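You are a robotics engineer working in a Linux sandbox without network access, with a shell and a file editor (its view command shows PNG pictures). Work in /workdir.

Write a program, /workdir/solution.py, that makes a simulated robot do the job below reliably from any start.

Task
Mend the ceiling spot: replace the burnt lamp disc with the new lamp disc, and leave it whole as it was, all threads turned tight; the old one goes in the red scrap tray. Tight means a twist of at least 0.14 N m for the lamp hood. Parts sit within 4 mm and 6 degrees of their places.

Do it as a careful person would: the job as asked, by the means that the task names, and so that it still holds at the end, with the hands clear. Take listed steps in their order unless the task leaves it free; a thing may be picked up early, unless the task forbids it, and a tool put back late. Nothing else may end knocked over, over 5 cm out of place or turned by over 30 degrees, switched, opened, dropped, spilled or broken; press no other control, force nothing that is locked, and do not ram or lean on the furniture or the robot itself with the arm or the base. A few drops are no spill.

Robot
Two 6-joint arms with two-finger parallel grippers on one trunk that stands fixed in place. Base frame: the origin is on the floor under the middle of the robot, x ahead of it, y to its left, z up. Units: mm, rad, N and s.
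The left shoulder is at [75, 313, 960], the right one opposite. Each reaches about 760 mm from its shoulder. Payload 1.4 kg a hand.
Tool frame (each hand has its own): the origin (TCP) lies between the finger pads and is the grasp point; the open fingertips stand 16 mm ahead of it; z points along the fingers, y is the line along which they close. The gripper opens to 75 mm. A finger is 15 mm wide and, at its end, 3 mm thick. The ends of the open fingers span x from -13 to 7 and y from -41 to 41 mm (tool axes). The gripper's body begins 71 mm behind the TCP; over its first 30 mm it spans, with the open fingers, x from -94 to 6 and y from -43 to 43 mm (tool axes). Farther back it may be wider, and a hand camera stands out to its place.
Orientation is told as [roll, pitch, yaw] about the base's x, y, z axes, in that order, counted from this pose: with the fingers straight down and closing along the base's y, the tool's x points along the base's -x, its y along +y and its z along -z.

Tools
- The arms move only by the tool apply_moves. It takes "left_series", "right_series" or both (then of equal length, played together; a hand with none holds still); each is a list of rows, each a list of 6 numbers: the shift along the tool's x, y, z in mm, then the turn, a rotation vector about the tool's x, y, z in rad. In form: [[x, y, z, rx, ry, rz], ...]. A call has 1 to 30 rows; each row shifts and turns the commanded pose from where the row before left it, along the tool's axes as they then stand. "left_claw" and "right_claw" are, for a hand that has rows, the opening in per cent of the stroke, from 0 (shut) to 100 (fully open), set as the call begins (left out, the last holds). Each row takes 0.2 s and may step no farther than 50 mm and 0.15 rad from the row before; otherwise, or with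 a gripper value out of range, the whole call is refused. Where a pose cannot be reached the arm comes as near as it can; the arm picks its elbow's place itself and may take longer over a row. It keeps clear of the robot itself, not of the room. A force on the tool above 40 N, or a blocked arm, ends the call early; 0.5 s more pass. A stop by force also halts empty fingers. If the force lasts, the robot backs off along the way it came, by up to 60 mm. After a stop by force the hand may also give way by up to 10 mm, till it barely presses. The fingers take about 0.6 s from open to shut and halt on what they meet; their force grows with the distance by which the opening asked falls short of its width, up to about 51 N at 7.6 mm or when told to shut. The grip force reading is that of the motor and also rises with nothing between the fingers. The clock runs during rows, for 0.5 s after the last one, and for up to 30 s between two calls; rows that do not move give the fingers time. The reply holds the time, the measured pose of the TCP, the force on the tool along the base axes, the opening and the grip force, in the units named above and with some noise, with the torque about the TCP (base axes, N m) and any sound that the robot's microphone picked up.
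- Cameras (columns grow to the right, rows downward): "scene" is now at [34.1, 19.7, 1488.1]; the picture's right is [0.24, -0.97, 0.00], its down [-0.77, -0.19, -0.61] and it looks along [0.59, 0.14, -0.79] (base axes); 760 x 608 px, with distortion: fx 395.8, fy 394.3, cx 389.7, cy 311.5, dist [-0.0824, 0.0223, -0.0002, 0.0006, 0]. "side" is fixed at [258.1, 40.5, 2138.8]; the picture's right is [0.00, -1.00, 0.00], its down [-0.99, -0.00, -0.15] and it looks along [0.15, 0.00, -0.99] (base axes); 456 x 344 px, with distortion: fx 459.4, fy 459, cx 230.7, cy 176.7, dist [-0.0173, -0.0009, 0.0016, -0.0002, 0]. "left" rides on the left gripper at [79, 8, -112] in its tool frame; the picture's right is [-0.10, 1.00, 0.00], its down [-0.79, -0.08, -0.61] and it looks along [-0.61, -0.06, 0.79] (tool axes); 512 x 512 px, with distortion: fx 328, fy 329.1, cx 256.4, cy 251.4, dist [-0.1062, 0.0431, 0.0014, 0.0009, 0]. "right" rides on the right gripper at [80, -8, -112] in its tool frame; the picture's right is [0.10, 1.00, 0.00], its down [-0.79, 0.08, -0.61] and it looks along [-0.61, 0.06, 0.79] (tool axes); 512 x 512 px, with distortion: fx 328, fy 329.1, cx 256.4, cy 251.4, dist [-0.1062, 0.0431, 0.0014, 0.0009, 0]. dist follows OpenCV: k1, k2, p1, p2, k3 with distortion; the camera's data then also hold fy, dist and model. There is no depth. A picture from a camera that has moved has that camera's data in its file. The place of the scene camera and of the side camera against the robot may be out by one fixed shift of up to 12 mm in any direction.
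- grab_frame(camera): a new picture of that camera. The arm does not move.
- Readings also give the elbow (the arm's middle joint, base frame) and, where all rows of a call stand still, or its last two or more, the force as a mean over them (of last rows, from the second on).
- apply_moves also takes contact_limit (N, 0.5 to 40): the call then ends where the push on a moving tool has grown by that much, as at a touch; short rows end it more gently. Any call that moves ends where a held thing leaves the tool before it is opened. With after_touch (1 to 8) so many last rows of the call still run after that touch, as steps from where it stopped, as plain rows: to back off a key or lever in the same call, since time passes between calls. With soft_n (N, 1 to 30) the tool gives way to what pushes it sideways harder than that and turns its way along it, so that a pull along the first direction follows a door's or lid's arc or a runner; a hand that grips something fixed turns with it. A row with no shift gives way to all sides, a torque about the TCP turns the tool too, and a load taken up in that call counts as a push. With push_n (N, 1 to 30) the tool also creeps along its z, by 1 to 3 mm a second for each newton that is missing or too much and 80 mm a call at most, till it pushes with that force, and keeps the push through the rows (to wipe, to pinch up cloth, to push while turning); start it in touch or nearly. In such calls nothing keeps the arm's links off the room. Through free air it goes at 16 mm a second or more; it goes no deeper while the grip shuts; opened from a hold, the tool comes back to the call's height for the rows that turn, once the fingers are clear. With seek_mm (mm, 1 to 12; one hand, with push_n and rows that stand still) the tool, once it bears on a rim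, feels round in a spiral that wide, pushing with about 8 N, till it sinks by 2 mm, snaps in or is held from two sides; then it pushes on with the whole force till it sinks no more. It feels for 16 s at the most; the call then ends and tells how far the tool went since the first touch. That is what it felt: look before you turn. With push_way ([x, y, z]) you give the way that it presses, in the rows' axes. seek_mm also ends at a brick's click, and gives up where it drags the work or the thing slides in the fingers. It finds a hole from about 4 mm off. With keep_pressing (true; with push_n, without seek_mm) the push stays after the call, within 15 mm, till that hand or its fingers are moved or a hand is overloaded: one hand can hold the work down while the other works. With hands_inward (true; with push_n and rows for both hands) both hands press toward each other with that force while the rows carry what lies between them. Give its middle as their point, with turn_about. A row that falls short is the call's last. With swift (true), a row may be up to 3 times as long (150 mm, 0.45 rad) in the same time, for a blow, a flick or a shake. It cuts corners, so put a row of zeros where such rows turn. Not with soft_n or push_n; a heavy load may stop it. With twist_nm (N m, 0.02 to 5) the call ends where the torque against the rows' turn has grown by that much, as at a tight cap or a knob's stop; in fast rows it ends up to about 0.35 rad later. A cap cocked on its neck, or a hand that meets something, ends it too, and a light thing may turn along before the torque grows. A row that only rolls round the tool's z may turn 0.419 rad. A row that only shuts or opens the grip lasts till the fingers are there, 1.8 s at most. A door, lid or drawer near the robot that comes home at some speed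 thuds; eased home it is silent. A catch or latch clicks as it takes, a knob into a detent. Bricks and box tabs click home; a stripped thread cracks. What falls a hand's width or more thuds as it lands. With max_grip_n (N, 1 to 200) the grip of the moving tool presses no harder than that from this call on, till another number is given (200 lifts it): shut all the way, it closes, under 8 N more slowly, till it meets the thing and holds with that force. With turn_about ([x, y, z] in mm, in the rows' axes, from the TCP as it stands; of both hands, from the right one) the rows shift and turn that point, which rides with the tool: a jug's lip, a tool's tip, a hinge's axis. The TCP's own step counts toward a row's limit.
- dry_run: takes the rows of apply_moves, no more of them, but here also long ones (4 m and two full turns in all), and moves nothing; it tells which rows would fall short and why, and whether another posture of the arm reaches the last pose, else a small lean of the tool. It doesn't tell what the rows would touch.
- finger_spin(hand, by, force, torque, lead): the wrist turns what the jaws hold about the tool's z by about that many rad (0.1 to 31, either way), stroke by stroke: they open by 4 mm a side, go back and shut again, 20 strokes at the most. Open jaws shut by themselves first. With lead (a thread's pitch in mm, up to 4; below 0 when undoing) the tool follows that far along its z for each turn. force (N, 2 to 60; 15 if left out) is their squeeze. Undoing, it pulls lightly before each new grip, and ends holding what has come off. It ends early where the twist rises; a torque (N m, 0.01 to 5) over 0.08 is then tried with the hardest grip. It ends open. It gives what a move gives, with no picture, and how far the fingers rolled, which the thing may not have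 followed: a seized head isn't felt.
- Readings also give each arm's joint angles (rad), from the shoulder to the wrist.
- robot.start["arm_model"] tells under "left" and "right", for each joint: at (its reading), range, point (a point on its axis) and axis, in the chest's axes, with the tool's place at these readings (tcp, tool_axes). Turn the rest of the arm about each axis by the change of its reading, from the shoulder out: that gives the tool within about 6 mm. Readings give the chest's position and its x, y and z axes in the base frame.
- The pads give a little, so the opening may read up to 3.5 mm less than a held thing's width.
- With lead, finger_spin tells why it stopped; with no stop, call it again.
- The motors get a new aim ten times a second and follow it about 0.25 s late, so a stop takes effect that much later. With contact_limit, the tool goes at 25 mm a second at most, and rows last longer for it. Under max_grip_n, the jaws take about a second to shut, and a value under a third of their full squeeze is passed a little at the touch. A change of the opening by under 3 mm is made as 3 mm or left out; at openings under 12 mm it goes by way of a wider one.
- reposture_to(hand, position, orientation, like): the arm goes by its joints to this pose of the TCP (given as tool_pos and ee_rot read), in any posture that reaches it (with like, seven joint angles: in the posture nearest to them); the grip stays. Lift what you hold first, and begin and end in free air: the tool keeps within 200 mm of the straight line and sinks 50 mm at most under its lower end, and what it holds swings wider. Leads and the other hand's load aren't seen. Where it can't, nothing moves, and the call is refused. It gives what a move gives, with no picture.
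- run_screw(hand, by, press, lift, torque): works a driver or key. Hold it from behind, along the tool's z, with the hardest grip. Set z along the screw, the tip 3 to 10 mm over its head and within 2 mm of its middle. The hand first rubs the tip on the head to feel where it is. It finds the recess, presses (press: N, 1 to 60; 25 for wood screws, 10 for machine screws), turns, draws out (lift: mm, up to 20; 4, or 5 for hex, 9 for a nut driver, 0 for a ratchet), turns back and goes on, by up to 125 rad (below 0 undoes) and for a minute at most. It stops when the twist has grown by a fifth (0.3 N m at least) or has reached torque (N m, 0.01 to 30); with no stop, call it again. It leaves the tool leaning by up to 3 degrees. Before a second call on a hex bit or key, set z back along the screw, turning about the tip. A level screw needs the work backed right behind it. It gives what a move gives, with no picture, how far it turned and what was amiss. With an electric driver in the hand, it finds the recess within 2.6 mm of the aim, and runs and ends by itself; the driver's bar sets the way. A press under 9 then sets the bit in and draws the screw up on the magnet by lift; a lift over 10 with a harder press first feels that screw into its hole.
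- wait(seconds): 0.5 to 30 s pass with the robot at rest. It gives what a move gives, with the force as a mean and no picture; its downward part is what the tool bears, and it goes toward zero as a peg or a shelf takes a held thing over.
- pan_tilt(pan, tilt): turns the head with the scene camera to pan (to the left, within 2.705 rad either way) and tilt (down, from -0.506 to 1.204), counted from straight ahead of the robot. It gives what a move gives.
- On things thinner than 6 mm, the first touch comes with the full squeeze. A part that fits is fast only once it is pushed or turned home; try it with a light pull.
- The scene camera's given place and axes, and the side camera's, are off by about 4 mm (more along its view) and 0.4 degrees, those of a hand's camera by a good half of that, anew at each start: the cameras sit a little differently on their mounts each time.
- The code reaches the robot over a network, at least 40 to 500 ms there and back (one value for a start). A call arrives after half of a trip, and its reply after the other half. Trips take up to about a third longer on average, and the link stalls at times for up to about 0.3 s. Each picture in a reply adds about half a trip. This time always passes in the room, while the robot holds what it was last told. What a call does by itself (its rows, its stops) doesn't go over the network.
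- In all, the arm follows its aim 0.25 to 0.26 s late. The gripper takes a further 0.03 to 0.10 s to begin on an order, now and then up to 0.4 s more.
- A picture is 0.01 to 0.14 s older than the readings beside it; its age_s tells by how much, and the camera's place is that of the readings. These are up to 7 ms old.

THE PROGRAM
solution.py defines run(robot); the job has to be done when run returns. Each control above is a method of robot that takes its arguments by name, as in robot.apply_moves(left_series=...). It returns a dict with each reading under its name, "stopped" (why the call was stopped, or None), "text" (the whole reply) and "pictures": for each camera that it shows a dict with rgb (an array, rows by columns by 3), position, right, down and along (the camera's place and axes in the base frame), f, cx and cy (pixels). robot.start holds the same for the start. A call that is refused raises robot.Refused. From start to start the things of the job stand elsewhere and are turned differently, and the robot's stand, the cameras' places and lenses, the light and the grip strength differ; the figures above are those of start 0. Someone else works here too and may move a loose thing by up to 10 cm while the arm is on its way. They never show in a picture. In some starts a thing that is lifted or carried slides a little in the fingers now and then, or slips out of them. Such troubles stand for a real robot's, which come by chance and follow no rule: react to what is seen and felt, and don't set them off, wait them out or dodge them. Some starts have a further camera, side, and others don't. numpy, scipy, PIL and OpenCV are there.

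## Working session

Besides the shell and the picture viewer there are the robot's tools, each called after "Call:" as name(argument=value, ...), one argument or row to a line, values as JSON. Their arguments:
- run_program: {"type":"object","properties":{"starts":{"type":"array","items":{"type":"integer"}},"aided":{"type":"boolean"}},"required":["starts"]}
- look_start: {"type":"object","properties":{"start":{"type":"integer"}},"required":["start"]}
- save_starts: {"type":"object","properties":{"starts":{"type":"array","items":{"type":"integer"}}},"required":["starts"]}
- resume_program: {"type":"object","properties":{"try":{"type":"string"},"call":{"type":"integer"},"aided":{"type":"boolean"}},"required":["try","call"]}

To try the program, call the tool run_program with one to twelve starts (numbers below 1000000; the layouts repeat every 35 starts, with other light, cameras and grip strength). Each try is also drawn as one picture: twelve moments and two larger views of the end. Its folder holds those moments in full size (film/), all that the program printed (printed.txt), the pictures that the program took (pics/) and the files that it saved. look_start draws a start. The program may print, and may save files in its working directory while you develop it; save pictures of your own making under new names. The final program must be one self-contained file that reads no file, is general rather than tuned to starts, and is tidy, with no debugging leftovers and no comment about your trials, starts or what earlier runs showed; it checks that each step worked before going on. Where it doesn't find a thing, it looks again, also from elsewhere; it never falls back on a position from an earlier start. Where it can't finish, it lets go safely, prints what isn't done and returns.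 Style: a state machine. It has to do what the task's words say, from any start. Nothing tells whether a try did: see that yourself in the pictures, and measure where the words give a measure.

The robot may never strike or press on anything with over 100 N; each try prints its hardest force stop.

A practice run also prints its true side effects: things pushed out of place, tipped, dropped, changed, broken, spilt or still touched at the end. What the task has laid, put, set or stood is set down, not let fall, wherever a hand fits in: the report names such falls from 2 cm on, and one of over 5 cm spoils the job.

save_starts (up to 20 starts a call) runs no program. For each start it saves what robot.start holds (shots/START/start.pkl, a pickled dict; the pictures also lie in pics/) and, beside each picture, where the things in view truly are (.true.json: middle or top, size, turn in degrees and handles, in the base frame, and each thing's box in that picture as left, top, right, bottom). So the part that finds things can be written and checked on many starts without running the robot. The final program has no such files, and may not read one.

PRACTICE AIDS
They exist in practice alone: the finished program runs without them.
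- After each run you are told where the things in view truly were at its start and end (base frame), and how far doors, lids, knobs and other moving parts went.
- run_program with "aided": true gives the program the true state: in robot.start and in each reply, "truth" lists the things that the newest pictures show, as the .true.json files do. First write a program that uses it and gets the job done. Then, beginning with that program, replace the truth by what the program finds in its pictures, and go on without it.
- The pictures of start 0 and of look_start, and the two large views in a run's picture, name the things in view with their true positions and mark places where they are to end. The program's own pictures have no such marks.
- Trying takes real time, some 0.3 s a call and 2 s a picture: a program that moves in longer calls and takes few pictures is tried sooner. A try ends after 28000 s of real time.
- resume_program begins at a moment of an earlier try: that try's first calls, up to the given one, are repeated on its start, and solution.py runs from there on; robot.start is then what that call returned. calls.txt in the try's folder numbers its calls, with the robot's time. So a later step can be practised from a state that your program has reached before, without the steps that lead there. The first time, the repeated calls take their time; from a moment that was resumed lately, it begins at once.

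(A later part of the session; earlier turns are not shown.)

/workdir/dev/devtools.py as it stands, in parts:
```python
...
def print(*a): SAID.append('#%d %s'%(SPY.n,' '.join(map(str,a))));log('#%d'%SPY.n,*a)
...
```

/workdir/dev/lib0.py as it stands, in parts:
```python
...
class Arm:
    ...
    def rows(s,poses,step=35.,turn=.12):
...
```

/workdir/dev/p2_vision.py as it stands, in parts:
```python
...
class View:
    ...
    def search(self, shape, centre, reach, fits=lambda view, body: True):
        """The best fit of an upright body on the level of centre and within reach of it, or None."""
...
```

Call:
run_program(
  starts=[0,30],
  aided=true,
)

```text
start 0: the program ran to its end; ended at 628 s after 404 calls; force stops 0; side effects: none; picture: runs/024_start0/film.png
truly, at the start (base frame, mm): spot lamp base middle [477.0, 114.0, 769.0], turned 31.0 degrees; new lamp disc middle [326.0, 23.0, 749.0], turned 172.0 degrees; frosted lens middle [477.0, 114.0, 830.0], turned 31.0 degrees; louvre middle [477.0, 114.0, 841.0], turned 31.0 degrees; lamp hood middle [477.0, 114.0, 817.0], turned 31.0 degrees; red scrap tray top [544.0, -148.0, 744.0], turned -45.0 degrees; press top middle [163.0, 530.0, 750.0], turned -45.0 degrees; riser pipe middle [110.0, 470.0, 770.0], turned -45.0 degrees; leaflet middle [183.0, 749.0, 873.0], turned -45.0 degrees; pump body middle [-13.0, 550.0, 769.0], turned -45.0 degrees; scrap tray middle [544.0, -148.0, 751.0], turned -45.0 degrees; leaflet middle [586.0, 344.0, 873.0], turned -52.0 degrees
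truly, at the end (base frame, mm): spot lamp base middle [473.0, 111.0, 769.0], turned 6.0 degrees; new lamp disc middle [473.0, 111.0, 801.0], turned 160.0 degrees; frosted lens middle [474.0, 111.0, 830.0], turned 7.0 degrees; louvre middle [474.0, 110.0, 841.0], turned 7.0 degrees; lamp hood middle [473.0, 111.0, 817.0], turned 99.0 degrees; burnt lamp disc middle [543.0, -152.0, 753.0], turned 26.0 degrees; red scrap tray top [544.0, -148.0, 744.0], turned -45.0 degrees; riser pipe middle [110.0, 470.0, 770.0], turned -45.0 degrees; press top middle [163.0, 530.0, 750.0], turned -45.0 degrees; leaflet middle [586.0, 344.0, 873.0], turned -52.0 degrees; pump body middle [-13.0, 550.0, 769.0], turned -45.0 degrees; leaflet middle [183.0, 749.0, 873.0], turned -45.0 degrees; scrap tray middle [544.0, -148.0, 751.0], turned -45.0 degrees
#404 Done: the new disc is in, the hood is tight and the burnt disc lies in the tray.
#404 end clock 627 pics 119 cpu 24

start 30: the program ran to its end; ended at 664 s after 345 calls; force stops 0; side effects: spot led is still touched; picture: runs/024_start30/film.png
truly, at the start (base frame, mm): spot lamp base middle [517.0, -108.0, 769.0], turned -81.0 degrees; new lamp disc middle [291.0, 271.0, 749.0], turned -130.0 degrees; frosted lens middle [517.0, -108.0, 830.0], turned -81.0 degrees; louvre middle [517.0, -108.0, 841.0], turned -81.0 degrees; lamp hood middle [517.0, -108.0, 817.0], turned -81.0 degrees; red scrap tray top [376.0, 67.0, 744.0], turned 56.0 degrees; scrap tray middle [376.0, 67.0, 751.0], turned 56.0 degrees; leaflet middle [594.0, 238.0, 873.0], turned -35.0 degrees
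truly, at the end (base frame, mm): spot lamp base middle [516.0, -111.0, 769.0], turned -76.0 degrees; new lamp disc middle [515.0, -111.0, 821.0], turned 141.0 degrees; reflector middle [552.0, -231.0, 752.0], turned -91.0 degrees; frosted lens middle [551.0, -231.0, 766.0], turned -91.0 degrees; louvre middle [551.0, -231.0, 777.0], turned -91.0 degrees; lamp hood middle [397.0, -88.0, 776.0], turned 32.0 degrees; burnt lamp disc middle [382.0, 66.0, 753.0], turned -87.0 degrees; red scrap tray top [376.0, 67.0, 744.0], turned 56.0 degrees; scrap tray middle [376.0, 67.0, 751.0], turned 56.0 degrees; press top middle [162.0, 530.0, 750.0], turned -45.0 degrees; leaflet middle [594.0, 238.0, 873.0], turned -35.0 degrees; pump body middle [-13.0, 550.0, 769.0], turned -45.0 degrees; leaflet middle [183.0, 749.0, 873.0], turned -45.0 degrees; lamp carton middle [905.0, 71.0, 805.0], turned -55.0 degrees
#171 Trouble in put_on: the new disc is not where it was
#189 Trouble in put_on: the right arm was stopped: out of reach
#197 Trouble in put_on: the right arm was stopped: out of reach
... 10 more
#345 Trouble in put_on: the new disc does not go on
#345 Not done.
#345 end clock 664 pics 95 cpu 31
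```

```bash
cd /workdir; awk '/^== tighten/{f=1} f' runs/024_start0/log.txt | grep 'turn_hood\|    T \|measure' | tail -62 | python3 -c "
import sys,re
b=h=0;last=''
for l in sys.stdin:
    if 'turn_hood' in l: last=l[l.index('yaw'):].strip()
    elif 'measure' in l: print(l.strip()[:100])
    else:
        m=re.search(r'base \S+ \S+ \S+ y(\S+)',l);b=int(m[1]) if m else b
        m=re.search(r'hood \S+ \S+ \S+ y(\S+)',l);h=int(m[1]) if m else h
        print(last,'base',b,'rel',(h-b)%360)
"; awk '/^== put_on/{f=1} f' runs/024_start30/log.txt | grep -v 'find_\|tray__\|==' | head -40 | cut -c1-220
```

```text
yaw -1.69/-1.70 press 10 F[-1.7 -0.2 10.8] T0.03 base 0 rel 345
yaw -1.69/-1.70 press 10 F[-1.1  0.  11. ] T0.03 base 40 rel 156
yaw -1.70/-1.70 press 10 F[-4.1  1.5  9.3] T0.06 base 40 rel 7
yaw -1.69/-1.70 press 10 F[-0.9  0.2 10.1] T0.04 base 40 rel 218
yaw -1.68/-1.70 press 10 F[-1.   0.6 11. ] T0.05 base 40 rel 69
yaw -1.69/-1.70 press 10 F[-1.1 -0.5 10.3] T0.06 base 39 rel 280
yaw -1.18/-1.20 press 26 F[-0.4  1.3 24.7] T0.05 base 39 rel 160
yaw -1.28/-1.30 press 26 F[-0.2  0.6 24.9] T0.04 base 39 rel 155
yaw -1.38/-1.40 press 26 F[ 0.6  0.8 24.8] T0.03 base 39 rel 149
yaw -1.49/-1.50 press 26 F[-1.2  1.6 22.5] T0.08 base 39 rel 143
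yaw -1.58/-1.60 press 26 F[-0.4  2.  22.9] T0.05 base 39 rel 137
yaw -1.68/-1.70 press 26 F[-0.1  0.5 20.7] T0.01 base 39 rel 131
yaw -1.70/-1.70 press 26 F[ 0.3  0.7 20.6] T0.03 base 39 rel 130
yaw 0.81/0.80 press 26 F[ 1.4  0.2 21.1] T0.08 base 39 rel 125
yaw 0.70/0.70 press 26 F[ 1.6 -1.2 20.8] T0.06 base 39 rel 119
yaw 0.61/0.60 press 26 F[ 0.6  0.1 19.8] T0.14 base 39 rel 114
yaw 0.51/0.50 press 26 F[ 1.5 -0.8 18.8] T0.16 base 39 rel 109
yaw 0.42/0.40 press 26 F[ 1.4 -1.5 16.5] T0.22 base 39 rel 104
yaw 0.32/0.30 press 26 F[ 2.3 -2.1 16.8] T0.29 base 37 rel 101
yaw 0.23/0.20 press 26 F[ 2.  -2.9 23.5] T0.27 base 36 rel 99
yaw 0.13/0.10 press 26 F[ 1.9 -2.5 22.8] T0.36 base 36 rel 93
yaw 0.05/-0.00 press 26 F[ 0.5 -1.6 22.3] T0.46 base 31 rel 94
yaw -0.05/-0.10 press 26 F[-1.1 -1.1 21.3] T0.45 base 26 rel 93
yaw -0.16/-0.20 press 26 F[ 0.5  0.  20.8] T0.46 base 20 rel 93
yaw -0.25/-0.30 press 26 F[-0.1 -0.9 21. ] T0.49 base 14 rel 93
yaw -0.35/-0.40 press 26 F[-1.1  2.3 25.7] T0.51 base 9 rel 93
yaw -0.35/-0.40 press 26 F[-1.1  2.3 25.7] T0.51 base 6 rel 93
find 401 measure_top r8 B[477.7 119.6 781.8] ax[ 0.9 -0.3] q0.73 d [-4.   2.1  0. ]
measure_top 401 ()  -> (0.97 40.54 0.01)
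  carry 168 (new disc table[295. 278. 742.] base[ 520. -107.  794.])  -> (0.71 right 0.68 1.18 0.40 base[ 520. -107.  794.]) 
    claw 169 (75.00)  -> None gap 74.8
    T 171 new disc 235 299 749 y-134 t0
      find 171 see_part r22 B[271.7 276.7 742.8] ax[-0. -0.] q0.18 d [-23.1  -0.9   0.5]
#171 Trouble in put_on: the new disc is not where it was
    claw 172 (75.00)  -> None gap 74.8
      search 176 ( [430.    60.   742.32] 430 )  -> B[237.8 306.6 742.5] ax[-0. -0.] q0.64 
  carry 176 (new disc table[238. 307. 742.] base[ 520. -107.  794.])  -> (1.67 right 0.80 1.89 0.40 base[ 520. -107.  794.]) 
      find 178 see_part r22 B[236.8 301.5 745.3] ax[ 0.  -0.2] q0.63 d [-1.  -5.1  2.9]
      find 180 see_part r6 B[236.3 301.8 745.3] ax[-0.  0.] q0.56 d [-0.6  0.3  3. ]
      find 182 see_part r6 B[235.9 302.5 745.4] ax[-0.1  0.1] q0.54 d [-0.4  0.7  3.1]
      find 185 see_part r6 B[236.  302.4 744.9] ax[0.  0.1] q0.66 d [ 0.1 -0.2  2.6]
      find 187 see_part r6 B[235.9 302.4 744.9] ax[-0.   0.1] q0.57 d [-0.1 -0.   2.5]
  ! 189 apply_moves ["right hand out of reach, approached as far as the arm can: row 1 (row 1: the arm would meet the robot's body; short by 8.0 mm and 0.035 rad)"]
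    steer 189 TROUBLE the right arm was stopped: out of reach
#189 Trouble in put_on: the right arm was stopped: out of reach
    claw 190 (75.00)  -> None gap 74.8
  carry 194 (new disc table[238. 306. 742.] base[ 520. -107.  794.])  -> (1.69 right 0.80 1.89 0.40 base[ 520. -107.  794.]) 
      find 196 see_part r22 B[236.4 302.  744.8] ax[ 0.  -0.1] q0.68 d [-1.3 -4.4  2.5]
  ! 197 apply_moves ["right hand out of reach, approached as far as the arm can: row 4 (row 4: the arm would meet the robot's body; short by 5.0 mm and 0.0 rad)"]
#197 Trouble in put_on: the right arm was stopped: out of reach
    claw 198 (75.00)  -> None gap 74.8
  carry 202 (new disc table[238. 306. 742.] base[ 520. -107.  794.])  -> (1.68 right 0.80 1.89 0.40 base[ 520. -107.  794.]) 
      find 204 see_part r22 B[236.7 301.3 745.1] ax[-0.  -0.2] q0.65 d [-1.  -5.   2.8]
  ! 205 apply_moves ["right hand out of reach, approached as far as the arm can: row 4 (row 4: the arm would meet the robot's body; short by 5.0 mm and 0.0 rad)"]
#205 Trouble in put_on: the right arm was stopped: out of reach
    claw 206 (75.00)  -> None gap 74.8
  carry 210 (new disc table[238. 306. 742.] base[ 520. -107.  794.])  -> (1.68 right 0.80 1.89 0.40 base[ 520. -107.  794.]) 
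      find 212 see_part r22 B[236.  302.1 744.7] ax[ 0. -0.] q0.63 d [-1.7 -4.2  2.3]
  ! 213 apply_moves ["right hand out of reach, approached as far as the arm can: row 4 (row 4: the arm would meet the robot's body; short by 7.0 mm and 0.0 rad)"]
#213 Trouble in put_on: the right arm was stopped: out of reach
    claw 214 (75.00)  -> None gap 74.8
  carry 218 (new disc table[238. 306. 742.] base[ 520. -107.  794.])  -> (1.68 right 0.80 1.89 0.40 base[ 520. -107.  794.]) 
      find 220 see_part r22 B[236.1 302.6 744.5] ax[0. 0.] q0.60 d [-1.6 -3.8  2.2]
  ! 221 apply_moves ["right hand out of reach, approached as far as the arm can: row 4 (row 4: the arm would meet the robot's body; short by 7.0 mm and 0.0 rad)"]
#221 Trouble in put_on: the right arm was stopped: out of reach
    claw 222 (75.00)  -> None gap 74.8
  carry 226 (new disc table[238. 306. 742.] base[ 520. -107.  794.])  -> (1.68 right 0.80 1.89 0.40 base[ 520. -107.  794.]) 
      find 228 see_part r22 B[236.6 301.6 745. ] ax[-0.  -0.1] q0.65 d [-1.1 -4.8  2.7]
  ! 229 apply_moves ["right hand out of reach, approached as far as the arm can: row 4 (row 4: the arm would meet the robot's body; short by 7.0 mm and 0.0 rad)"]
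```

```bash
cd /workdir; cat > /tmp/a.py <<'E'
import pickle,numpy as np
np.set_printoptions(precision=1,suppress=True,linewidth=200)
S=pickle.load(open('runs/024_start0/sends.pkl','rb'))
k=0
for s in S:
    if 'enter' in s['by'] and s['side']=='left' and k<42:
        k+=1;print(s['n'],s['by'][1][:5],'daim',(s['aims'][-1]-s['a0'])[:5]*1000,'dm',(s['m1']-s['m0'])[:5]*1000,'lag',(s['aims'][-1]-s['m1'])[:5]*1000,'F',s['F'][2])
print(s['band']*1000)
E
python3 /tmp/a.py
```

```text
181 move daim [-18.3  17.6  60.3 -80.5  21.8] dm [-12.5  18.5  32.  -50.5  12.1] lag [ -5.8  23.2  16.3 -16.6   4.1] F 0.6
183 steer daim [  0.    0.    0.   39.  -21.3] dm [ 0.2  4.5  1.4 11.1 -7.9] lag [-5.9 18.1 14.2 11.  -9.3] F 0.3
184 steer daim [  0.    0.    0.  -35.8   0. ] dm [ -1.2  -0.8   2.7 -11.2  -1.3] lag [ -4.8  18.9  11.5 -13.6  -8. ] F 1.2
185 steer daim [ 0.   0.   0.  -2.4 -1.9] dm [-0.2  0.1 -0.2  0.1 -0.1] lag [ -4.6  18.8  11.7 -16.1  -9.9] F 1.0
186 steer daim [ 0.   0.   0.  -2.5 -2.4] dm [  0.4   3.4  -0.  -10.3  -0.5] lag [ -4.9  15.3  11.7  -8.2 -11.8] F 0.2
188 steer daim [ 0.   0.   0.  30.6  0. ] dm [ 0.1  0.5  0.4  5.  -0.4] lag [ -5.   14.9  11.3  17.4 -11.4] F 0.6
189 steer daim [0. 0. 0. 2. 0.] dm [-0.2 -0.6  1.4 -0.9 -0. ] lag [ -4.8  15.4   9.9  20.2 -11.4] F -0.4
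191 move daim [  0.    9.7   9.6 -57.    0. ] dm [-0.2  0.2  0.9 -7.  -0.7] lag [ -4.6  24.9  18.6 -29.8 -10.7] F 1.8
193 move daim [  0.   61.6  -2.5 -47.    0. ] dm [ -2.5  12.5  -1.8 -21.9  -4.1] lag [ -1.4  24.1 -20.3  -4.8  -6.3] F 0.4
195 steer daim [ 0.   0.   0.  36.3 -3. ] dm [ 0.6  0.9 -3.   8.1  0. ] lag [ -2.   23.2 -17.3  23.4  -9.3] F -0.5
196 steer daim [ 0.   0.   0.  11.9 -3.1] dm [-0.2  1.2 -5.1 20.9 -3.2] lag [ -1.8  22.  -12.2  12.7  -9.2] F -0.4
197 steer daim [  0.    0.    0.  -32.1   0. ] dm [-0.3  1.1 -4.  -2.3 -4.2] lag [ -1.5  20.8  -8.2 -17.1  -5. ] F 0.4
198 steer daim [ 0.  0.  0. 36. 22.] dm [ 0.   0.7 -1.   2.5  7. ] lag [-1.5 20.1 -7.3 16.5 10. ] F 0.4
200 move daim [  0.   18.7  44.6 -75.8   0. ] dm [ -0.1  19.   14.2 -32.2  -0. ] lag [ -1.5  19.8  23.1 -27.   10. ] F 1.5
219 move daim [-16.7  17.1  23.6 -41.9  23.1] dm [-11.7  14.8  21.2 -46.9   7. ] lag [ -2.5  25.5  13.7 -11.9  12.8] F 1.3
221 steer daim [  0.    0.    0.   35.3 -35. ] dm [  0.9   2.5   2.7  12.7 -12.1] lag [ -3.4  22.2  11.1   9.4 -10.1] F 0.7
222 steer daim [  0.    0.    0.  -35.2  -1.5] dm [ -0.7  -2.1   4.5 -13.7  -7.4] lag [ -2.7  24.3   6.6 -12.1  -4.1] F 0.4
223 steer daim [ 0.   0.   0.  -3.4 22.3] dm [-0.6  1.1 -1.6  0.7  7.3] lag [ -2.1  23.2   8.2 -16.2  10.8] F 0.7
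224 steer daim [ 0.   0.   0.  -3.9  1.1] dm [ 0.1 -0.5  1.2 -3.6  2.1] lag [ -2.2  23.7   7.1 -16.5   9.8] F 1.9
226 steer daim [ 0.   0.   0.  39.6  0. ] dm [-0.5  0.5 -0.4 11.9 -1.3] lag [-1.7 23.2  7.5 11.2 11.2] F 0.0
227 steer daim [  0.    0.    0.  -30.4 -24.1] dm [ 0.9  0.3  0.1 -5.4 -2.7] lag [ -2.6  22.9   7.4 -13.8 -10.2] F 0.0
229 move daim [  0.   10.5  14.5 -27.1   0. ] dm [-0.6  2.3 -1.3 -4.1 -0.1] lag [ -1.9  31.1  23.2 -36.7 -10.1] F 1.7
231 move daim [ 14.3  67.4  -2.5 -42.3  34.2] dm [  6.1  16.2   3.9 -29.4  14.6] lag [  7.9  29.1 -22.9   0.2  14.4] F -0.9
233 steer daim [  0.    0.    0.   28.9 -36.5] dm [  1.6   5.6 -11.5  13.7 -18.8] lag [  6.3  21.3 -11.5  15.3  -3.3] F -0.2
234 steer daim [ 0.   0.   0.  10.7 25.6] dm [ 0.8  0.1 -3.3 13.5  8.9] lag [ 5.4 21.2 -8.1 12.5 13.4] F -0.1
235 steer daim [0.  0.  0.  1.3 7.1] dm [ 1.5  1.4 -1.1  2.2 13.3] lag [ 3.9 19.8 -7.  11.6  7.2] F -0.7
237 move daim [  0.   15.6  47.2 -70.    0. ] dm [  1.8  10.5  27.8 -42.8   2.5] lag [  2.1  24.9  12.4 -15.6   4.7] F 0.2
254 move daim [  1.2  54.2  32.1 -47.7   0. ] dm [  1.8  21.6  26.3 -50.6   0.8] lag [  2.1  32.1  14.6 -12.9  18.4] F 0.7
256 steer daim [  0.    0.    0.   40.7 -33.3] dm [  2.6   2.5  -1.1  17.1 -12.9] lag [-0.5 23.4 15.4  9.1 -2. ] F 0.2
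257 steer daim [  0.    0.    0.  -30.7  26.3] dm [-0.3  0.1  4.3 -8.3  4. ] lag [ -0.2  23.4  11.1 -13.3  20.3] F -0.1
258 steer daim [ 0.   0.   0.  -2.5 11.6] dm [-0.4  2.8 -2.5  1.9 11.3] lag [  0.2  20.6  13.6 -17.6  20.6] F -0.1
259 steer daim [ 0.   0.   0.  -4.1  0. ] dm [ 0.4 -0.5  2.  -4.6  1.6] lag [ -0.2  21.1  11.7 -17.1  19. ] F -0.6
261 move daim [  0.    5.4  42.5 -44.8   0. ] dm [  0.1   6.   36.6 -49.4   0.5] lag [ -0.3  20.5  17.6 -12.5  18.5] F 1.0
262 move daim [  0.    7.9  42.  -50.5   0. ] dm [ -0.    9.1  39.9 -46.   -0.1] lag [ -0.3  19.3  19.8 -17.   18.6] F 0.4
263 move daim [  0.   24.   64.6 -86.5   0. ] dm [ -0.   22.2  65.9 -89.1   0. ] lag [ -0.2  21.1  18.5 -14.4  18.6] F 0.4
264 move daim [-10.5   5.6  19.5 -19.9 -37.5] dm [ -5.    9.   10.2 -11.1 -16.4] lag [ -5.7  17.7  27.8 -23.3  -2.6] F 0.9
266 steer daim [ 0.   0.   0.   0.  28.5] dm [ -0.6  -0.3  11.4 -10.8   4.6] lag [ -5.1  18.   11.6 -10.2  21.3] F -0.3
267 steer daim [ 0.   0.   0.  -2.4 13.3] dm [ 0.9 -0.8  3.1 -3.5 17.8] lag [-6.  18.8  8.5 -9.  16.7] F 0.3
268 steer daim [  0.    0.    0.   -2.7 -33.2] dm [  0.5   0.4   0.1  -1.  -16.9] lag [ -6.5  18.3   8.4 -10.7   0.4] F -0.1
269 steer daim [ 0.   0.   0.  -1.7 21.3] dm [-0.4  0.2  0.2 -3.   5.5] lag [-6.1 18.1  8.2 -9.4 16.3] F -0.8
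271 steer daim [ 0.   0.   0.  26.5  6.3] dm [-1.3  0.9 -1.3  2.5  0.1] lag [-4.8 17.2  9.5 14.6 22.4] F -0.7
272 steer daim [0.  0.  0.  0.  6.3] dm [ 0.8 -0.1  0.6  7.7  6.6] lag [-5.6 17.3  8.9  6.9 22.1] F -0.2
[ 2.4 22.7 14.1 16.6  9.3 11.8]
```

```bash
cd /workdir; cat > /tmp/a.py <<'E'
import pickle,numpy as np
np.set_printoptions(precision=1,suppress=True,linewidth=200)
for run,side in (('024_start0','left'),('024_start30','right')):
    S=[s for s in pickle.load(open(f'runs/{run}/sends.pkl','rb')) if s['side']==side]
    # undo my offset corrections: true command = cumulative rows
    off=np.zeros(6);rows=[];prev=None
    for s in S:
        if prev is not None: off+=prev-s['a0']
        prev=s['aims'][-1]
        if s['stop']:break
        if np.abs(s['load']).max()>0 or 'touch_down' in s['by'] or 'release_hood' in s['by'] or 'claw' in s['by'] or s['F'][2]>3:continue
        A=np.vstack([s['a0'],s['aims']]);rows.append((s['aims'][-1]+off-s['m1'],s['way'],s['m1']-s['m0'],np.abs(np.diff(A,axis=0))[max(len(A)-3,0)],s['by'],s['aims'][-1]-s['m1']-s['way']*s['band'],s['m1'],s['n']))
    print(run,len(rows))
    for j in range(6):
        out=[]
        for w in (1,-1):
            for lo,hi in ((.004,.015),(.015,.06),(.06,9)):
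                v=np.array([r[0][j] for r in rows if r[1][j]==w and lo<r[2][j]*w<hi])*1000
                out.append('%+d n%2d %5.1f±%.1f'%(w,len(v),v.mean() if len(v) else 0,v.std() if len(v) else 0))
        e=np.array([r[5][j] for r in rows if r[2][j]*r[1][j]>.008])*1000
        print(j,' | '.join(out),' pred err %.1f'%np.sqrt((e**2).mean()))
    for j in (1,3,4):print(j,[(r[7],int(r[1][j]),round(r[0][j]*1000)) for r in rows if r[2][j]*r[1][j]>.015][::3])
E
python3 /tmp/a.py 2>/dev/null
```

```text
024_start0 155
0 +1 n10 -11.3±12.8 | +1 n 9  -7.0±7.7 | +1 n13 -22.0±10.2 | -1 n 9 -34.3±6.6 | -1 n 6 -36.3±11.8 | -1 n12 -18.2±10.5  pred err 6.4
1 +1 n21  -1.1±4.7 | +1 n11   3.7±7.4 | +1 n18   3.0±11.3 | -1 n 4 -51.5±2.9 | -1 n13 -47.0±7.7 | -1 n 4 -38.9±16.2  pred err 7.8
2 +1 n 9  -1.0±13.6 | +1 n 9   4.3±15.6 | +1 n14  15.9±14.7 | -1 n14 -13.5±13.1 | -1 n12 -12.1±12.5 | -1 n21 -12.4±16.2  pred err 8.4
3 +1 n22  15.7±7.8 | +1 n20  13.3±7.8 | +1 n25  17.3±7.9 | -1 n20 -12.4±8.6 | -1 n17 -10.9±9.0 | -1 n21 -17.9±7.5  pred err 8.4
4 +1 n35  -8.2±4.4 | +1 n 7  -4.1±5.8 | +1 n13   2.6±3.0 | -1 n23 -24.2±4.5 | -1 n 4 -27.0±5.6 | -1 n11 -21.0±4.1  pred err 4.6
5 +1 n18 -11.5±9.2 | +1 n 0   0.0±0.0 | +1 n11  12.1±2.6 | -1 n11 -44.8±5.3 | -1 n 6 -21.2±8.2 | -1 n12 -41.5±19.5  pred err 6.1
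1 [(1, -1, -12), (9, -1, -33), (21, 1, 22), (30, 1, 15), (83, -1, -37), (97, -1, -57), (109, 1, -9), (130, -1, -55), (178, -1, -48), (192, -1, -47), (207, 1, -6), (230, -1, -49), (244, 1, -8), (254, 1, 0), (283, 1, -5), (400, -1, -40)]
3 [(1, 1, 5), (9, -1, -20), (15, 1, 25), (26, -1, -27), (38, 1, -1), (82, -1, -9), (87, -1, -20), (97, 1, 5), (104, 1, 15), (111, -1, -21), (119, 1, 10), (130, 1, 5), (172, -1, -13), (181, -1, -22), (196, 1, 11), (204, 1, 20), (213, 1, 6), (230, 1, 13), (239, 1, 18), (246, -1, -5), (256, 1, 13), (263, -1, -10), (280, 1, 23), (290, -1, -1), (301, 1, 13), (311, 1, 16), (338, -1, 2), (400, 1, 32)]
4 [(7, 1, 3), (13, -1, -15), (21, 1, 10), (38, 1, 2), (51, 1, 2), (70, 1, 1), (174, 1, 0), (264, -1, -33), (285, 1, -8), (303, 1, -4), (318, -1, -23), (343, -1, -24)]
024_start30 79
0 +1 n10   7.4±6.2 | +1 n 2   3.2±1.3 | +1 n10   6.7±7.5 | -1 n 3   3.8±9.1 | -1 n 2  -6.7±1.7 | -1 n 9   3.9±9.0  pred err 6.3
1 +1 n 8  29.5±8.4 | +1 n 5  33.1±11.7 | +1 n12  29.6±10.3 | -1 n 4 -12.1±10.3 | -1 n 2 -11.5±2.3 | -1 n 9  -0.5±15.8  pred err 12.4
2 +1 n 2 -34.4±17.2 | +1 n 6 -28.0±29.2 | +1 n 9 -11.8±22.5 | -1 n12 -41.9±29.7 | -1 n 7 -41.4±30.5 | -1 n16 -47.0±24.6  pred err 9.5
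3 +1 n 7  24.4±17.2 | +1 n14  26.9±16.5 | +1 n15  31.8±14.5 | -1 n11   5.8±12.8 | -1 n 3  12.6±19.8 | -1 n16   2.0±14.1  pred err 7.4
4 +1 n13  28.9±7.8 | +1 n 1  15.6±0.0 | +1 n14  20.7±5.1 | -1 n16   8.8±9.2 | -1 n 3   7.3±5.1 | -1 n 4  -1.8±13.6  pred err 5.3
5 +1 n 7  11.8±4.7 | +1 n 0   0.0±0.0 | +1 n12  17.7±3.6 | -1 n 7  -5.2±7.6 | -1 n 0   0.0±0.0 | -1 n 7 -12.3±6.1  pred err 5.2
1 [(2, -1, -6), (9, 1, 22), (19, 1, 19), (26, 1, 16), (95, -1, 19), (117, 1, 42), (135, -1, 3), (159, 1, 48), (170, 1, 47), (181, 1, 27)]
3 [(5, -1, -16), (15, 1, 14), (26, -1, -16), (33, -1, -15), (57, 1, 5), (93, -1, -1), (98, -1, 15), (107, 1, 29), (114, 1, 44), (127, 1, 41), (135, 1, 49), (141, -1, 12), (150, 1, 44), (158, 1, 42), (166, 1, 49), (177, -1, 8)]
4 [(7, 1, 16), (13, -1, -10), (21, 1, 16), (47, 1, 21), (68, 1, 23), (87, 1, 23), (107, -1, 6), (166, -1, 22)]
```

```bash
cd /workdir/dev; wc -l p*.py devtools.py; cat p1_geom.py p2_vision.py
```

```text
  107 p1_geom.py
  234 p2_vision.py
   46 p2b_hand.py
    4 p2b_tmp.py
   33 p2c_parts.py
    9 p2c_tmp.py
  229 p3_arm.py
   82 p4_room.py
  147 p5_plan.py
  504 p6_job.py
  101 devtools.py
 1496 total
import itertools
from collections import namedtuple

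import cv2
import numpy as np
from scipy.spatial import ConvexHull

# ---------------------------------------------------------------- geometry

EX, EY, UP = np.eye(3)
DOWN = np.diag([-1.0, 1.0, -1.0])


def unit(v):
    return v / np.maximum(np.linalg.norm(v, axis=-1, keepdims=True), 1e-12)


def rot(v):
    return cv2.Rodrigues(np.array(v, float))[0]


def rotvec(R):
    sine = np.array([R[2, 1] - R[1, 2], R[0, 2] - R[2, 0], R[1, 0] - R[0, 1]]) / 2
    return unit(sine) * np.arctan2(np.linalg.norm(sine), (np.trace(R) - 1) / 2)


def turn_onto(a, b):
    """The smallest turn that takes direction a to direction b, as a rotation vector."""
    c = np.cross(a, b)
    return unit(c) * np.arctan2(np.linalg.norm(c), a @ b)


def attitude(yaw, lean):
    """Tool axes for a hand that faces yaw, with its fingers leaning forward by lean."""
    return rot(UP * yaw) @ rot(-EY * lean) @ DOWN


def facing(R):
    return float(np.arctan2(-R[0, 1], R[1, 1]))


def heading(yaw):
    return np.array([np.cos(yaw), np.sin(yaw), 0.0])


def level(v):
    return np.array([v[0], v[1], 0.0])


def span(a, b):
    return float(np.hypot(a[0] - b[0], a[1] - b[1]))


def at_height(p, z):
    return np.array([p[0], p[1], z], float)


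def grid(centre, half_x, half_y, step):
    x, y = np.meshgrid(np.arange(-half_x, half_x + 1, step), np.arange(-half_y, half_y + 1, step), indexing="ij")
    return centre + np.dstack([x, y, 0 * x])


# ---------------------------------------------------------------- kinematics

SHOULDER = {"left": np.array([60.0, 300.0, 960.0]), "right": np.array([60.0, -300.0, 960.0])}
JOINT_AXES = np.array([UP, EY, EY, EY, EX, UP])
LINKS = np.array([[20, 0, 0], [0, 0, 264], [-60, 0, 245], [0, 0, 74], [0, 0, 0], [44, 0, 166.3]])
JOINT_LOW = np.array([-1.9, -1.0, 0.62, -1.45, -1.2, -1.95])
JOINT_HIGH = np.array([1.9, 1.95, 2.9, 1.47, 1.2, 1.95])


def chain(side, q):
    """Points on the six joint axes and the TCP, the axes, and the tool's orientation."""
    points, axes, R = [SHOULDER[side]], [], np.eye(3)
    for angle, axis, link in zip(q, JOINT_AXES, LINKS):
        axes.append(R @ axis)
        R = R @ rot(axis * angle)
        points.append(points[-1] + R @ link)
    return np.array(points), np.array(axes), R


def forward(side, q):
    points, _, R = chain(side, q)
    return points[-1], R


def jacobian(side, q):
    points, axes, _ = chain(side, q)
    return np.vstack([np.cross(axes, points[-1] - points[:-1]).T, axes.T])


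def inverse(side, p, R):
    """Joint angles (elbow up) for a tool pose; out of reach gives a straight elbow."""
    wrist = p - R @ LINKS[5] - SHOULDER[side]
    swing = np.arctan2(wrist[1], wrist[0])
    M = rot(-UP * swing) @ R
    pitch = np.arctan2(M[0, 2], M[2, 2]) % (2 * np.pi)
    out = np.hypot(wrist[0], wrist[1]) - LINKS[0, 0] - LINKS[3, 2] * np.sin(pitch)
    up = wrist[2] - LINKS[3, 2] * np.cos(pitch)
    upper, fore = np.linalg.norm(LINKS[1:3], axis=1)
    bend = np.arccos(np.clip((out**2 + up**2 - upper**2 - fore**2) / (2 * upper * fore), -1, 1))
    lift = np.arctan2(out, up) - np.arctan2(fore * np.sin(bend), upper + fore * np.cos(bend))
    elbow = bend + np.arctan2(-LINKS[2, 0], LINKS[2, 2])
    return np.array([swing, lift, elbow, pitch - lift - elbow,
                     -np.arcsin(np.clip(M[1, 2], -1, 1)), np.arctan2(M[1, 0], M[1, 1])])


# ---------------------------------------------------------------- edge fitting

class Shape:
    """A round body, in mm from its foot.

    rims: (radius, height, contrast, side); contrast 1 is bright inside, -1 dark inside, 0 either.
    walls: (radius, low, high) cylinders whose silhouette shows.
    solids: (radius, low, high) cylinders that hide what is behind them.
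    """

    def __init__(self, rims=(), walls=(), solids=()):
        self.rims, self.walls, self.solids = list(rims), list(walls), list(solids)

    def raised(self, dz):
        return Shape([(r, h + dz, c, s) for r, h, c, s in self.rims],
                     [(r, a + dz, b + dz) for r, a, b in self.walls],
                     [(r, a + dz, b + dz) for r, a, b in self.solids])

    def __add__(self, other):
        return Shape(self.rims + other.rims, self.walls + other.walls, self.solids + other.solids)


class Body:
    """A shape at a place; a fit adds its quality (0 to 1) and its covariance."""

    def __init__(self, shape, foot, axis=UP, quality=0.0, cov=None):
        self.shape, self.foot, self.axis = shape, np.array(foot, float), np.array(axis, float)
        self.quality, self.cov = quality, cov

    def axes(self):
        across = unit(np.cross(self.axis, EX if abs(self.axis[0]) < 0.9 else EY))
        return np.array([across, np.cross(self.axis, across), self.axis])

    def point(self, height):
        return self.foot + height * self.axis

    def moved(self, shift):
        return Body(self.shape, self.foot + shift, self.axis)

    def hides(self, points, eye, grow=0.0):
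        B = self.axes()
        X = (points - self.foot) @ B.T
        d = (eye - points) @ B.T
        rise = np.where(np.abs(d[:, 2]) < 1e-6, 1e-6, d[:, 2])
        nearest = -(X[:, :2] * d[:, :2]).sum(1) / np.maximum((d[:, :2] ** 2).sum(1), 1e-9)
        hidden = np.zeros(len(X), bool)
        for r, low, high in self.shape.solids:
            a, b = (low - grow - X[:, 2]) / rise, (high + grow - X[:, 2]) / rise
            t0, t1 = np.maximum(np.minimum(a, b), 0), np.minimum(np.maximum(a, b), 1)
            t = np.clip(nearest, t0, t1)[:, None]
            hidden |= (t1 > t0) & (np.linalg.norm(X[:, :2] + t * d[:, :2], axis=1) < r + grow)
        return hidden


class View:
    """One picture with its camera, and the means to find bodies in it by their edges."""

    def __init__(self, picture):
        self.rgb = np.asarray(picture["rgb"])
        self.eye = np.array(picture["position"], float)
        u, _, vt = np.linalg.svd(np.array([picture[k] for k in ("right", "down", "along")], float))
        self.axes = u @ vt
        self.focal = np.array([picture["f"], picture.get("fy", picture["f"])])
        self.centre = np.array([picture["cx"], picture["cy"]])
        self.dist = np.array(picture.get("dist", np.zeros(5)), float)
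        image = self.rgb.astype(np.float32)
        tones = np.dstack([image @ np.float32([0.1, 0.35, 0.55]), 1.5 * (image[..., 0] - image[..., 2])])
        self.light = cv2.GaussianBlur(tones[..., 0], (0, 0), 2.5) + 14
        sharp = cv2.GaussianBlur(tones, (0, 0), 0.8) - 0.8 * cv2.GaussianBlur(tones, (0, 0), 3.0)
        self.slopes = np.dstack([cv2.Sobel(sharp, cv2.CV_32F, 1, 0), cv2.Sobel(sharp, cv2.CV_32F, 0, 1)]) / 8
        self.colour = np.log(cv2.GaussianBlur(image, (0, 0), 1.0) + 8)
        self.free = np.zeros(image.shape[:2], np.uint8)
        self.free[3:-3, 3:-3] = 1
        self.blockers = []

    def pixel(self, points):
        Y = (points - self.eye) @ self.axes.T
        depth = np.maximum(Y[..., 2], 1e-3)
        x, y = np.clip(Y[..., 0] / depth, -9, 9), np.clip(Y[..., 1] / depth, -9, 9)
        r = np.minimum(x * x + y * y, 2.5)
        k1, k2, p1, p2, k3 = self.dist
        gain = 1 + r * (k1 + r * (k2 + r * k3))
        return np.stack([x * gain + 2 * p1 * x * y + p2 * (r + 2 * x * x),
                         y * gain + p1 * (r + 2 * y * y) + 2 * p2 * x * y], -1) * self.focal + self.centre

    def ray(self, pixel):
        K = np.array([[self.focal[0], 0, self.centre[0]], [0, self.focal[1], self.centre[1]], [0, 0, 1]])
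        x, y = cv2.undistortPoints(np.array(pixel, float).reshape(1, 1, 2), K, self.dist).ravel()
        return unit(np.array([x, y, 1.0]) @ self.axes)

    @staticmethod
    def sample(image, pixels, how=cv2.INTER_LINEAR):
        flat = pixels.reshape(-1, 2).astype(np.float32)
        width = min(len(flat), 4096)
        grid = np.vstack([flat, np.zeros((-len(flat) % width, 2), np.float32)]).reshape(-1, width, 2)
        values = cv2.remap(image, grid, None, how).reshape((-1,) + image.shape[2:])
        return values[:len(flat)].reshape(pixels.shape[:-1] + image.shape[2:])

    def sees(self, pixels):
        return self.sample(self.free, pixels, cv2.INTER_NEAREST) > 0

    def shows(self, points):
        """Which points lie in the picture with nothing known in front of them."""
        flat = points.reshape(-1, 3)
        seen = self.sees(self.pixel(flat))
        for blocker in self.blockers:
            seen &= ~blocker.hides(flat, self.eye, 4.0)
        return seen.reshape(points.shape[:-1])

    def tint(self, points):
        """Brightness, redness and warmth at the points, on a log scale."""
        red, green, blue = np.moveaxis(self.sample(self.colour, self.pixel(points)), -1, 0)
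        return np.stack([green, red - green, red - blue], -1)

    def ring_tint(self, body, radius, height):
        """The usual tint on what shows of a circle round the body's axis."""
        turn = np.linspace(0, 2 * np.pi, 36, endpoint=False)
        points = body.point(height) + radius * np.c_[np.cos(turn), np.sin(turn)] @ body.axes()[:2]
        points = points[self.shows(points) & ~body.hides(points, self.eye)]
        return np.median(self.tint(points), 0) if len(points) > 8 else np.full(3, np.nan)

    def edge(self, pixels, normals, contrast, how=cv2.INTER_LINEAR):
        g = self.sample(self.slopes, pixels, how)
        tone = g[..., 0] * normals[..., 0] + g[..., 2] * normals[..., 1]
        hue = g[..., 1] * normals[..., 0] + g[..., 3] * normals[..., 1]
        fall = np.where(contrast == 0, np.abs(tone), -contrast * tone)
        return np.hypot(np.maximum(fall, 0), hue * (fall > -0.3 * np.abs(hue)))

    def outline(self, body, spacing=3.0):
        """The body's visible edges: points, pixels, outward normals in the picture, contrast, number."""
        B = body.axes()
        eye = B @ (self.eye - body.foot)
        azimuth, off_axis = np.arctan2(eye[1], eye[0]), np.hypot(eye[0], eye[1])
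        density = self.focal[0] / np.linalg.norm(eye) / spacing
        rows = []
        for k, (r, h, contrast, side) in enumerate(body.shape.rims):
            turn = np.linspace(0, 2 * np.pi, int(np.clip(2 * np.pi * r * density, 20, 110)), endpoint=False)
            if side != "all":
                turn = turn[(np.cos(turn) * off_axis > r) == (side == "near")]
            c, s, one = np.cos(turn + azimuth), np.sin(turn + azimuth), np.ones(len(turn))
            rows.append(np.c_[r * c, r * s, h * one, -s, c, 0 * one, contrast * one, k * one])
        for k, (r, low, high) in enumerate(body.shape.walls, len(rows)):
            n = int(np.clip((high - low) * density * off_axis / np.linalg.norm(eye), 2, 40))
            for side in (-1, 1) if off_axis > 1.15 * r else ():
                x, y, _ = r * heading(azimuth + side * np.arccos(r / off_axis))
                rows.append([[x, y, z, 0, 0, side, 0, k] for z in np.linspace(low, high, n)])
        rows = np.vstack(rows)
        points = body.foot + rows[:, :3] @ B
        hidden = body.hides(points, self.eye)
        for blocker in self.blockers:
            hidden |= blocker.hides(points, self.eye, 2.0)
        points, rows = points[~hidden], rows[~hidden]
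        pixels = self.pixel(points)
        along = unit(self.pixel(points + 0.1 * rows[:, 3:6] @ B) - pixels)
        return points, pixels, np.c_[-along[:, 1], along[:, 0]], rows[:, 6], rows[:, 7]

    def sweep(self, body, reach):
        """Slides the outline over the picture, up to reach mm; gives the best score and place."""
        points, pixels, normals, contrast, _ = self.outline(body, 5.0)
        if len(points) < 8:
            return 0.0, body
        middle = points.mean(0)
        distance = np.linalg.norm(middle - self.eye)
        steps = np.ceil(min(reach * self.focal[0] / distance, 75) / 1.5)
        grid = np.arange(-steps, steps + 1) * 1.5
        shifts = np.stack(np.meshgrid(grid, grid), -1).reshape(-1, 1, 2)
        trial = pixels + shifts
        e = self.edge(trial, normals, contrast) / np.maximum(self.sample(self.light, trial), 14)
        score = np.where(self.sees(trial), e / (e + 0.05), 0.2).mean(1)
        best = score.argmax()
        place = self.eye + self.ray(self.pixel(middle) + shifts[best, 0]) * distance
        return float(score[best]), body.moved(place - middle)

    def offsets(self, points, pixels, normals, contrast, width):
        """For each outline point: the way to the picture's edge, its weight, and pixels per mm."""
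        t = np.arange(-width - 1, width + 1.01, 0.5)
        line = pixels[:, None] + t[:, None] * normals[:, None]
        along = np.c_[-normals[:, 1], normals[:, 0]][:, None]
        e = sum(self.edge(line + k * along, normals[:, None], contrast[:, None], cv2.INTER_CUBIC)
                for k in (-1, 0, 1)) / 3 / self.sample(self.light, pixels)[:, None]
        mid = e[:, 1:-1]
        merit = mid / (mid + 0.04) * ((mid >= e[:, :-2]) & (mid > e[:, 2:])) * np.exp(-0.5 * (t[1:-1] / width) ** 2)
        i, k = np.arange(len(e)), merit.argmax(1) + 1
        before, peak, after = e[i, k - 1], e[i, k], e[i, k + 1]
        way = t[k] + 0.25 * np.clip((before - after) / np.minimum(before - 2 * peak + after, -1e-9), -1, 1)
        weight = np.where(merit.max(1) > 0, peak**2 / (peak**2 + 0.025**2), 0)
        gain = np.stack([((self.pixel(points + 0.1 * b) - pixels) * normals).sum(1) * 10 for b in np.eye(3)], 1)
        return way, weight, gain

    def refine(self, start, prior, spread, widths=(5, 3, 2, 1.5, 1.5)):
        """Fits place and tilt to the edges; spread (across, height, tilt) ties it to the prior."""
        body = Body(start.shape, start.foot, start.axis)
        tie = np.diag(np.array(spread, float)[[0, 0, 1, 2, 2, 2]] ** -2)
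        for width in widths:
            points, pixels, normals, contrast, _ = self.outline(body)
            seen = self.sees(pixels) if len(points) else np.zeros(0, bool)
            if seen.sum() < 12:
                return Body(start.shape, start.foot, start.axis)
            way, weight, gain = self.offsets(points[seen], pixels[seen], normals[seen], contrast[seen], width)
            lever = np.cross(points[seen] - body.foot, gain)
            J = np.c_[gain, lever - np.outer(lever @ body.axis, body.axis)]
            pull = tie @ np.r_[prior.foot - body.foot, turn_onto(body.axis, prior.axis)]
            step = np.zeros(6)
            for scale in (width, width / 2, width / 3, max(width / 4, 0.4)):
                w = weight / (1 + ((way - J @ step) / scale) ** 2) ** 2 / 1.5**2
                information = J.T @ (J * w[:, None]) + tie
                step = np.linalg.solve(information, J.T @ (w * way) + pull)
            body = Body(body.shape, body.foot + step[:3], rot(step[3:]) @ body.axis)
        body.quality = float((weight * (np.abs(way - J @ step) < 0.9)).sum() / max(seen.sum(), 0.5 * len(seen)))
        body.cov = np.linalg.inv(information)
        return body

    def find(self, guess, reach, spread):
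        """The best fit of a body within about reach mm of a guess."""
        depth = unit(guess.foot - self.eye)
        nearer = [d for d in (0, -1, 1, -2, 2) if abs(d) * 8 <= reach]
        starts = sorted((self.sweep(guess.moved(depth * d * 8), reach) for d in nearer), key=lambda s: -s[0])
        return max((self.refine(start, guess, spread) for _, start in starts[:2]), key=lambda b: b.quality)

    def search(self, shape, centre, reach, fits=lambda view, body: True):
        """The best fit of an upright body on the level of centre and within reach of it, or None."""
        tile = abs(self.eye[2] - centre[2]) / 10 + 12
        tiles = grid(centre, reach // tile * tile, reach // tile * tile, tile).reshape(-1, 3)
        tiles = tiles[self.sees(self.pixel(tiles)) & (np.linalg.norm(tiles - centre, axis=1) < reach + tile / 2)]
        guesses = []
        for _, body in sorted((self.sweep(Body(shape, foot), 0.55 * tile) for foot in tiles), key=lambda s: -s[0]):
            sight = body.point(shape.solids[-1][2] / 2) - self.eye
            guess = body.moved(sight * (centre[2] - body.foot[2]) / sight[2])
            if len(guesses) < 8 and fits(self, guess):
                guesses.append(guess)
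        found = [self.find(guess, 7, (8, 3, 0.01)) for guess in guesses]
        return max((body for body in found if fits(self, body)), key=lambda b: b.quality, default=None)
```

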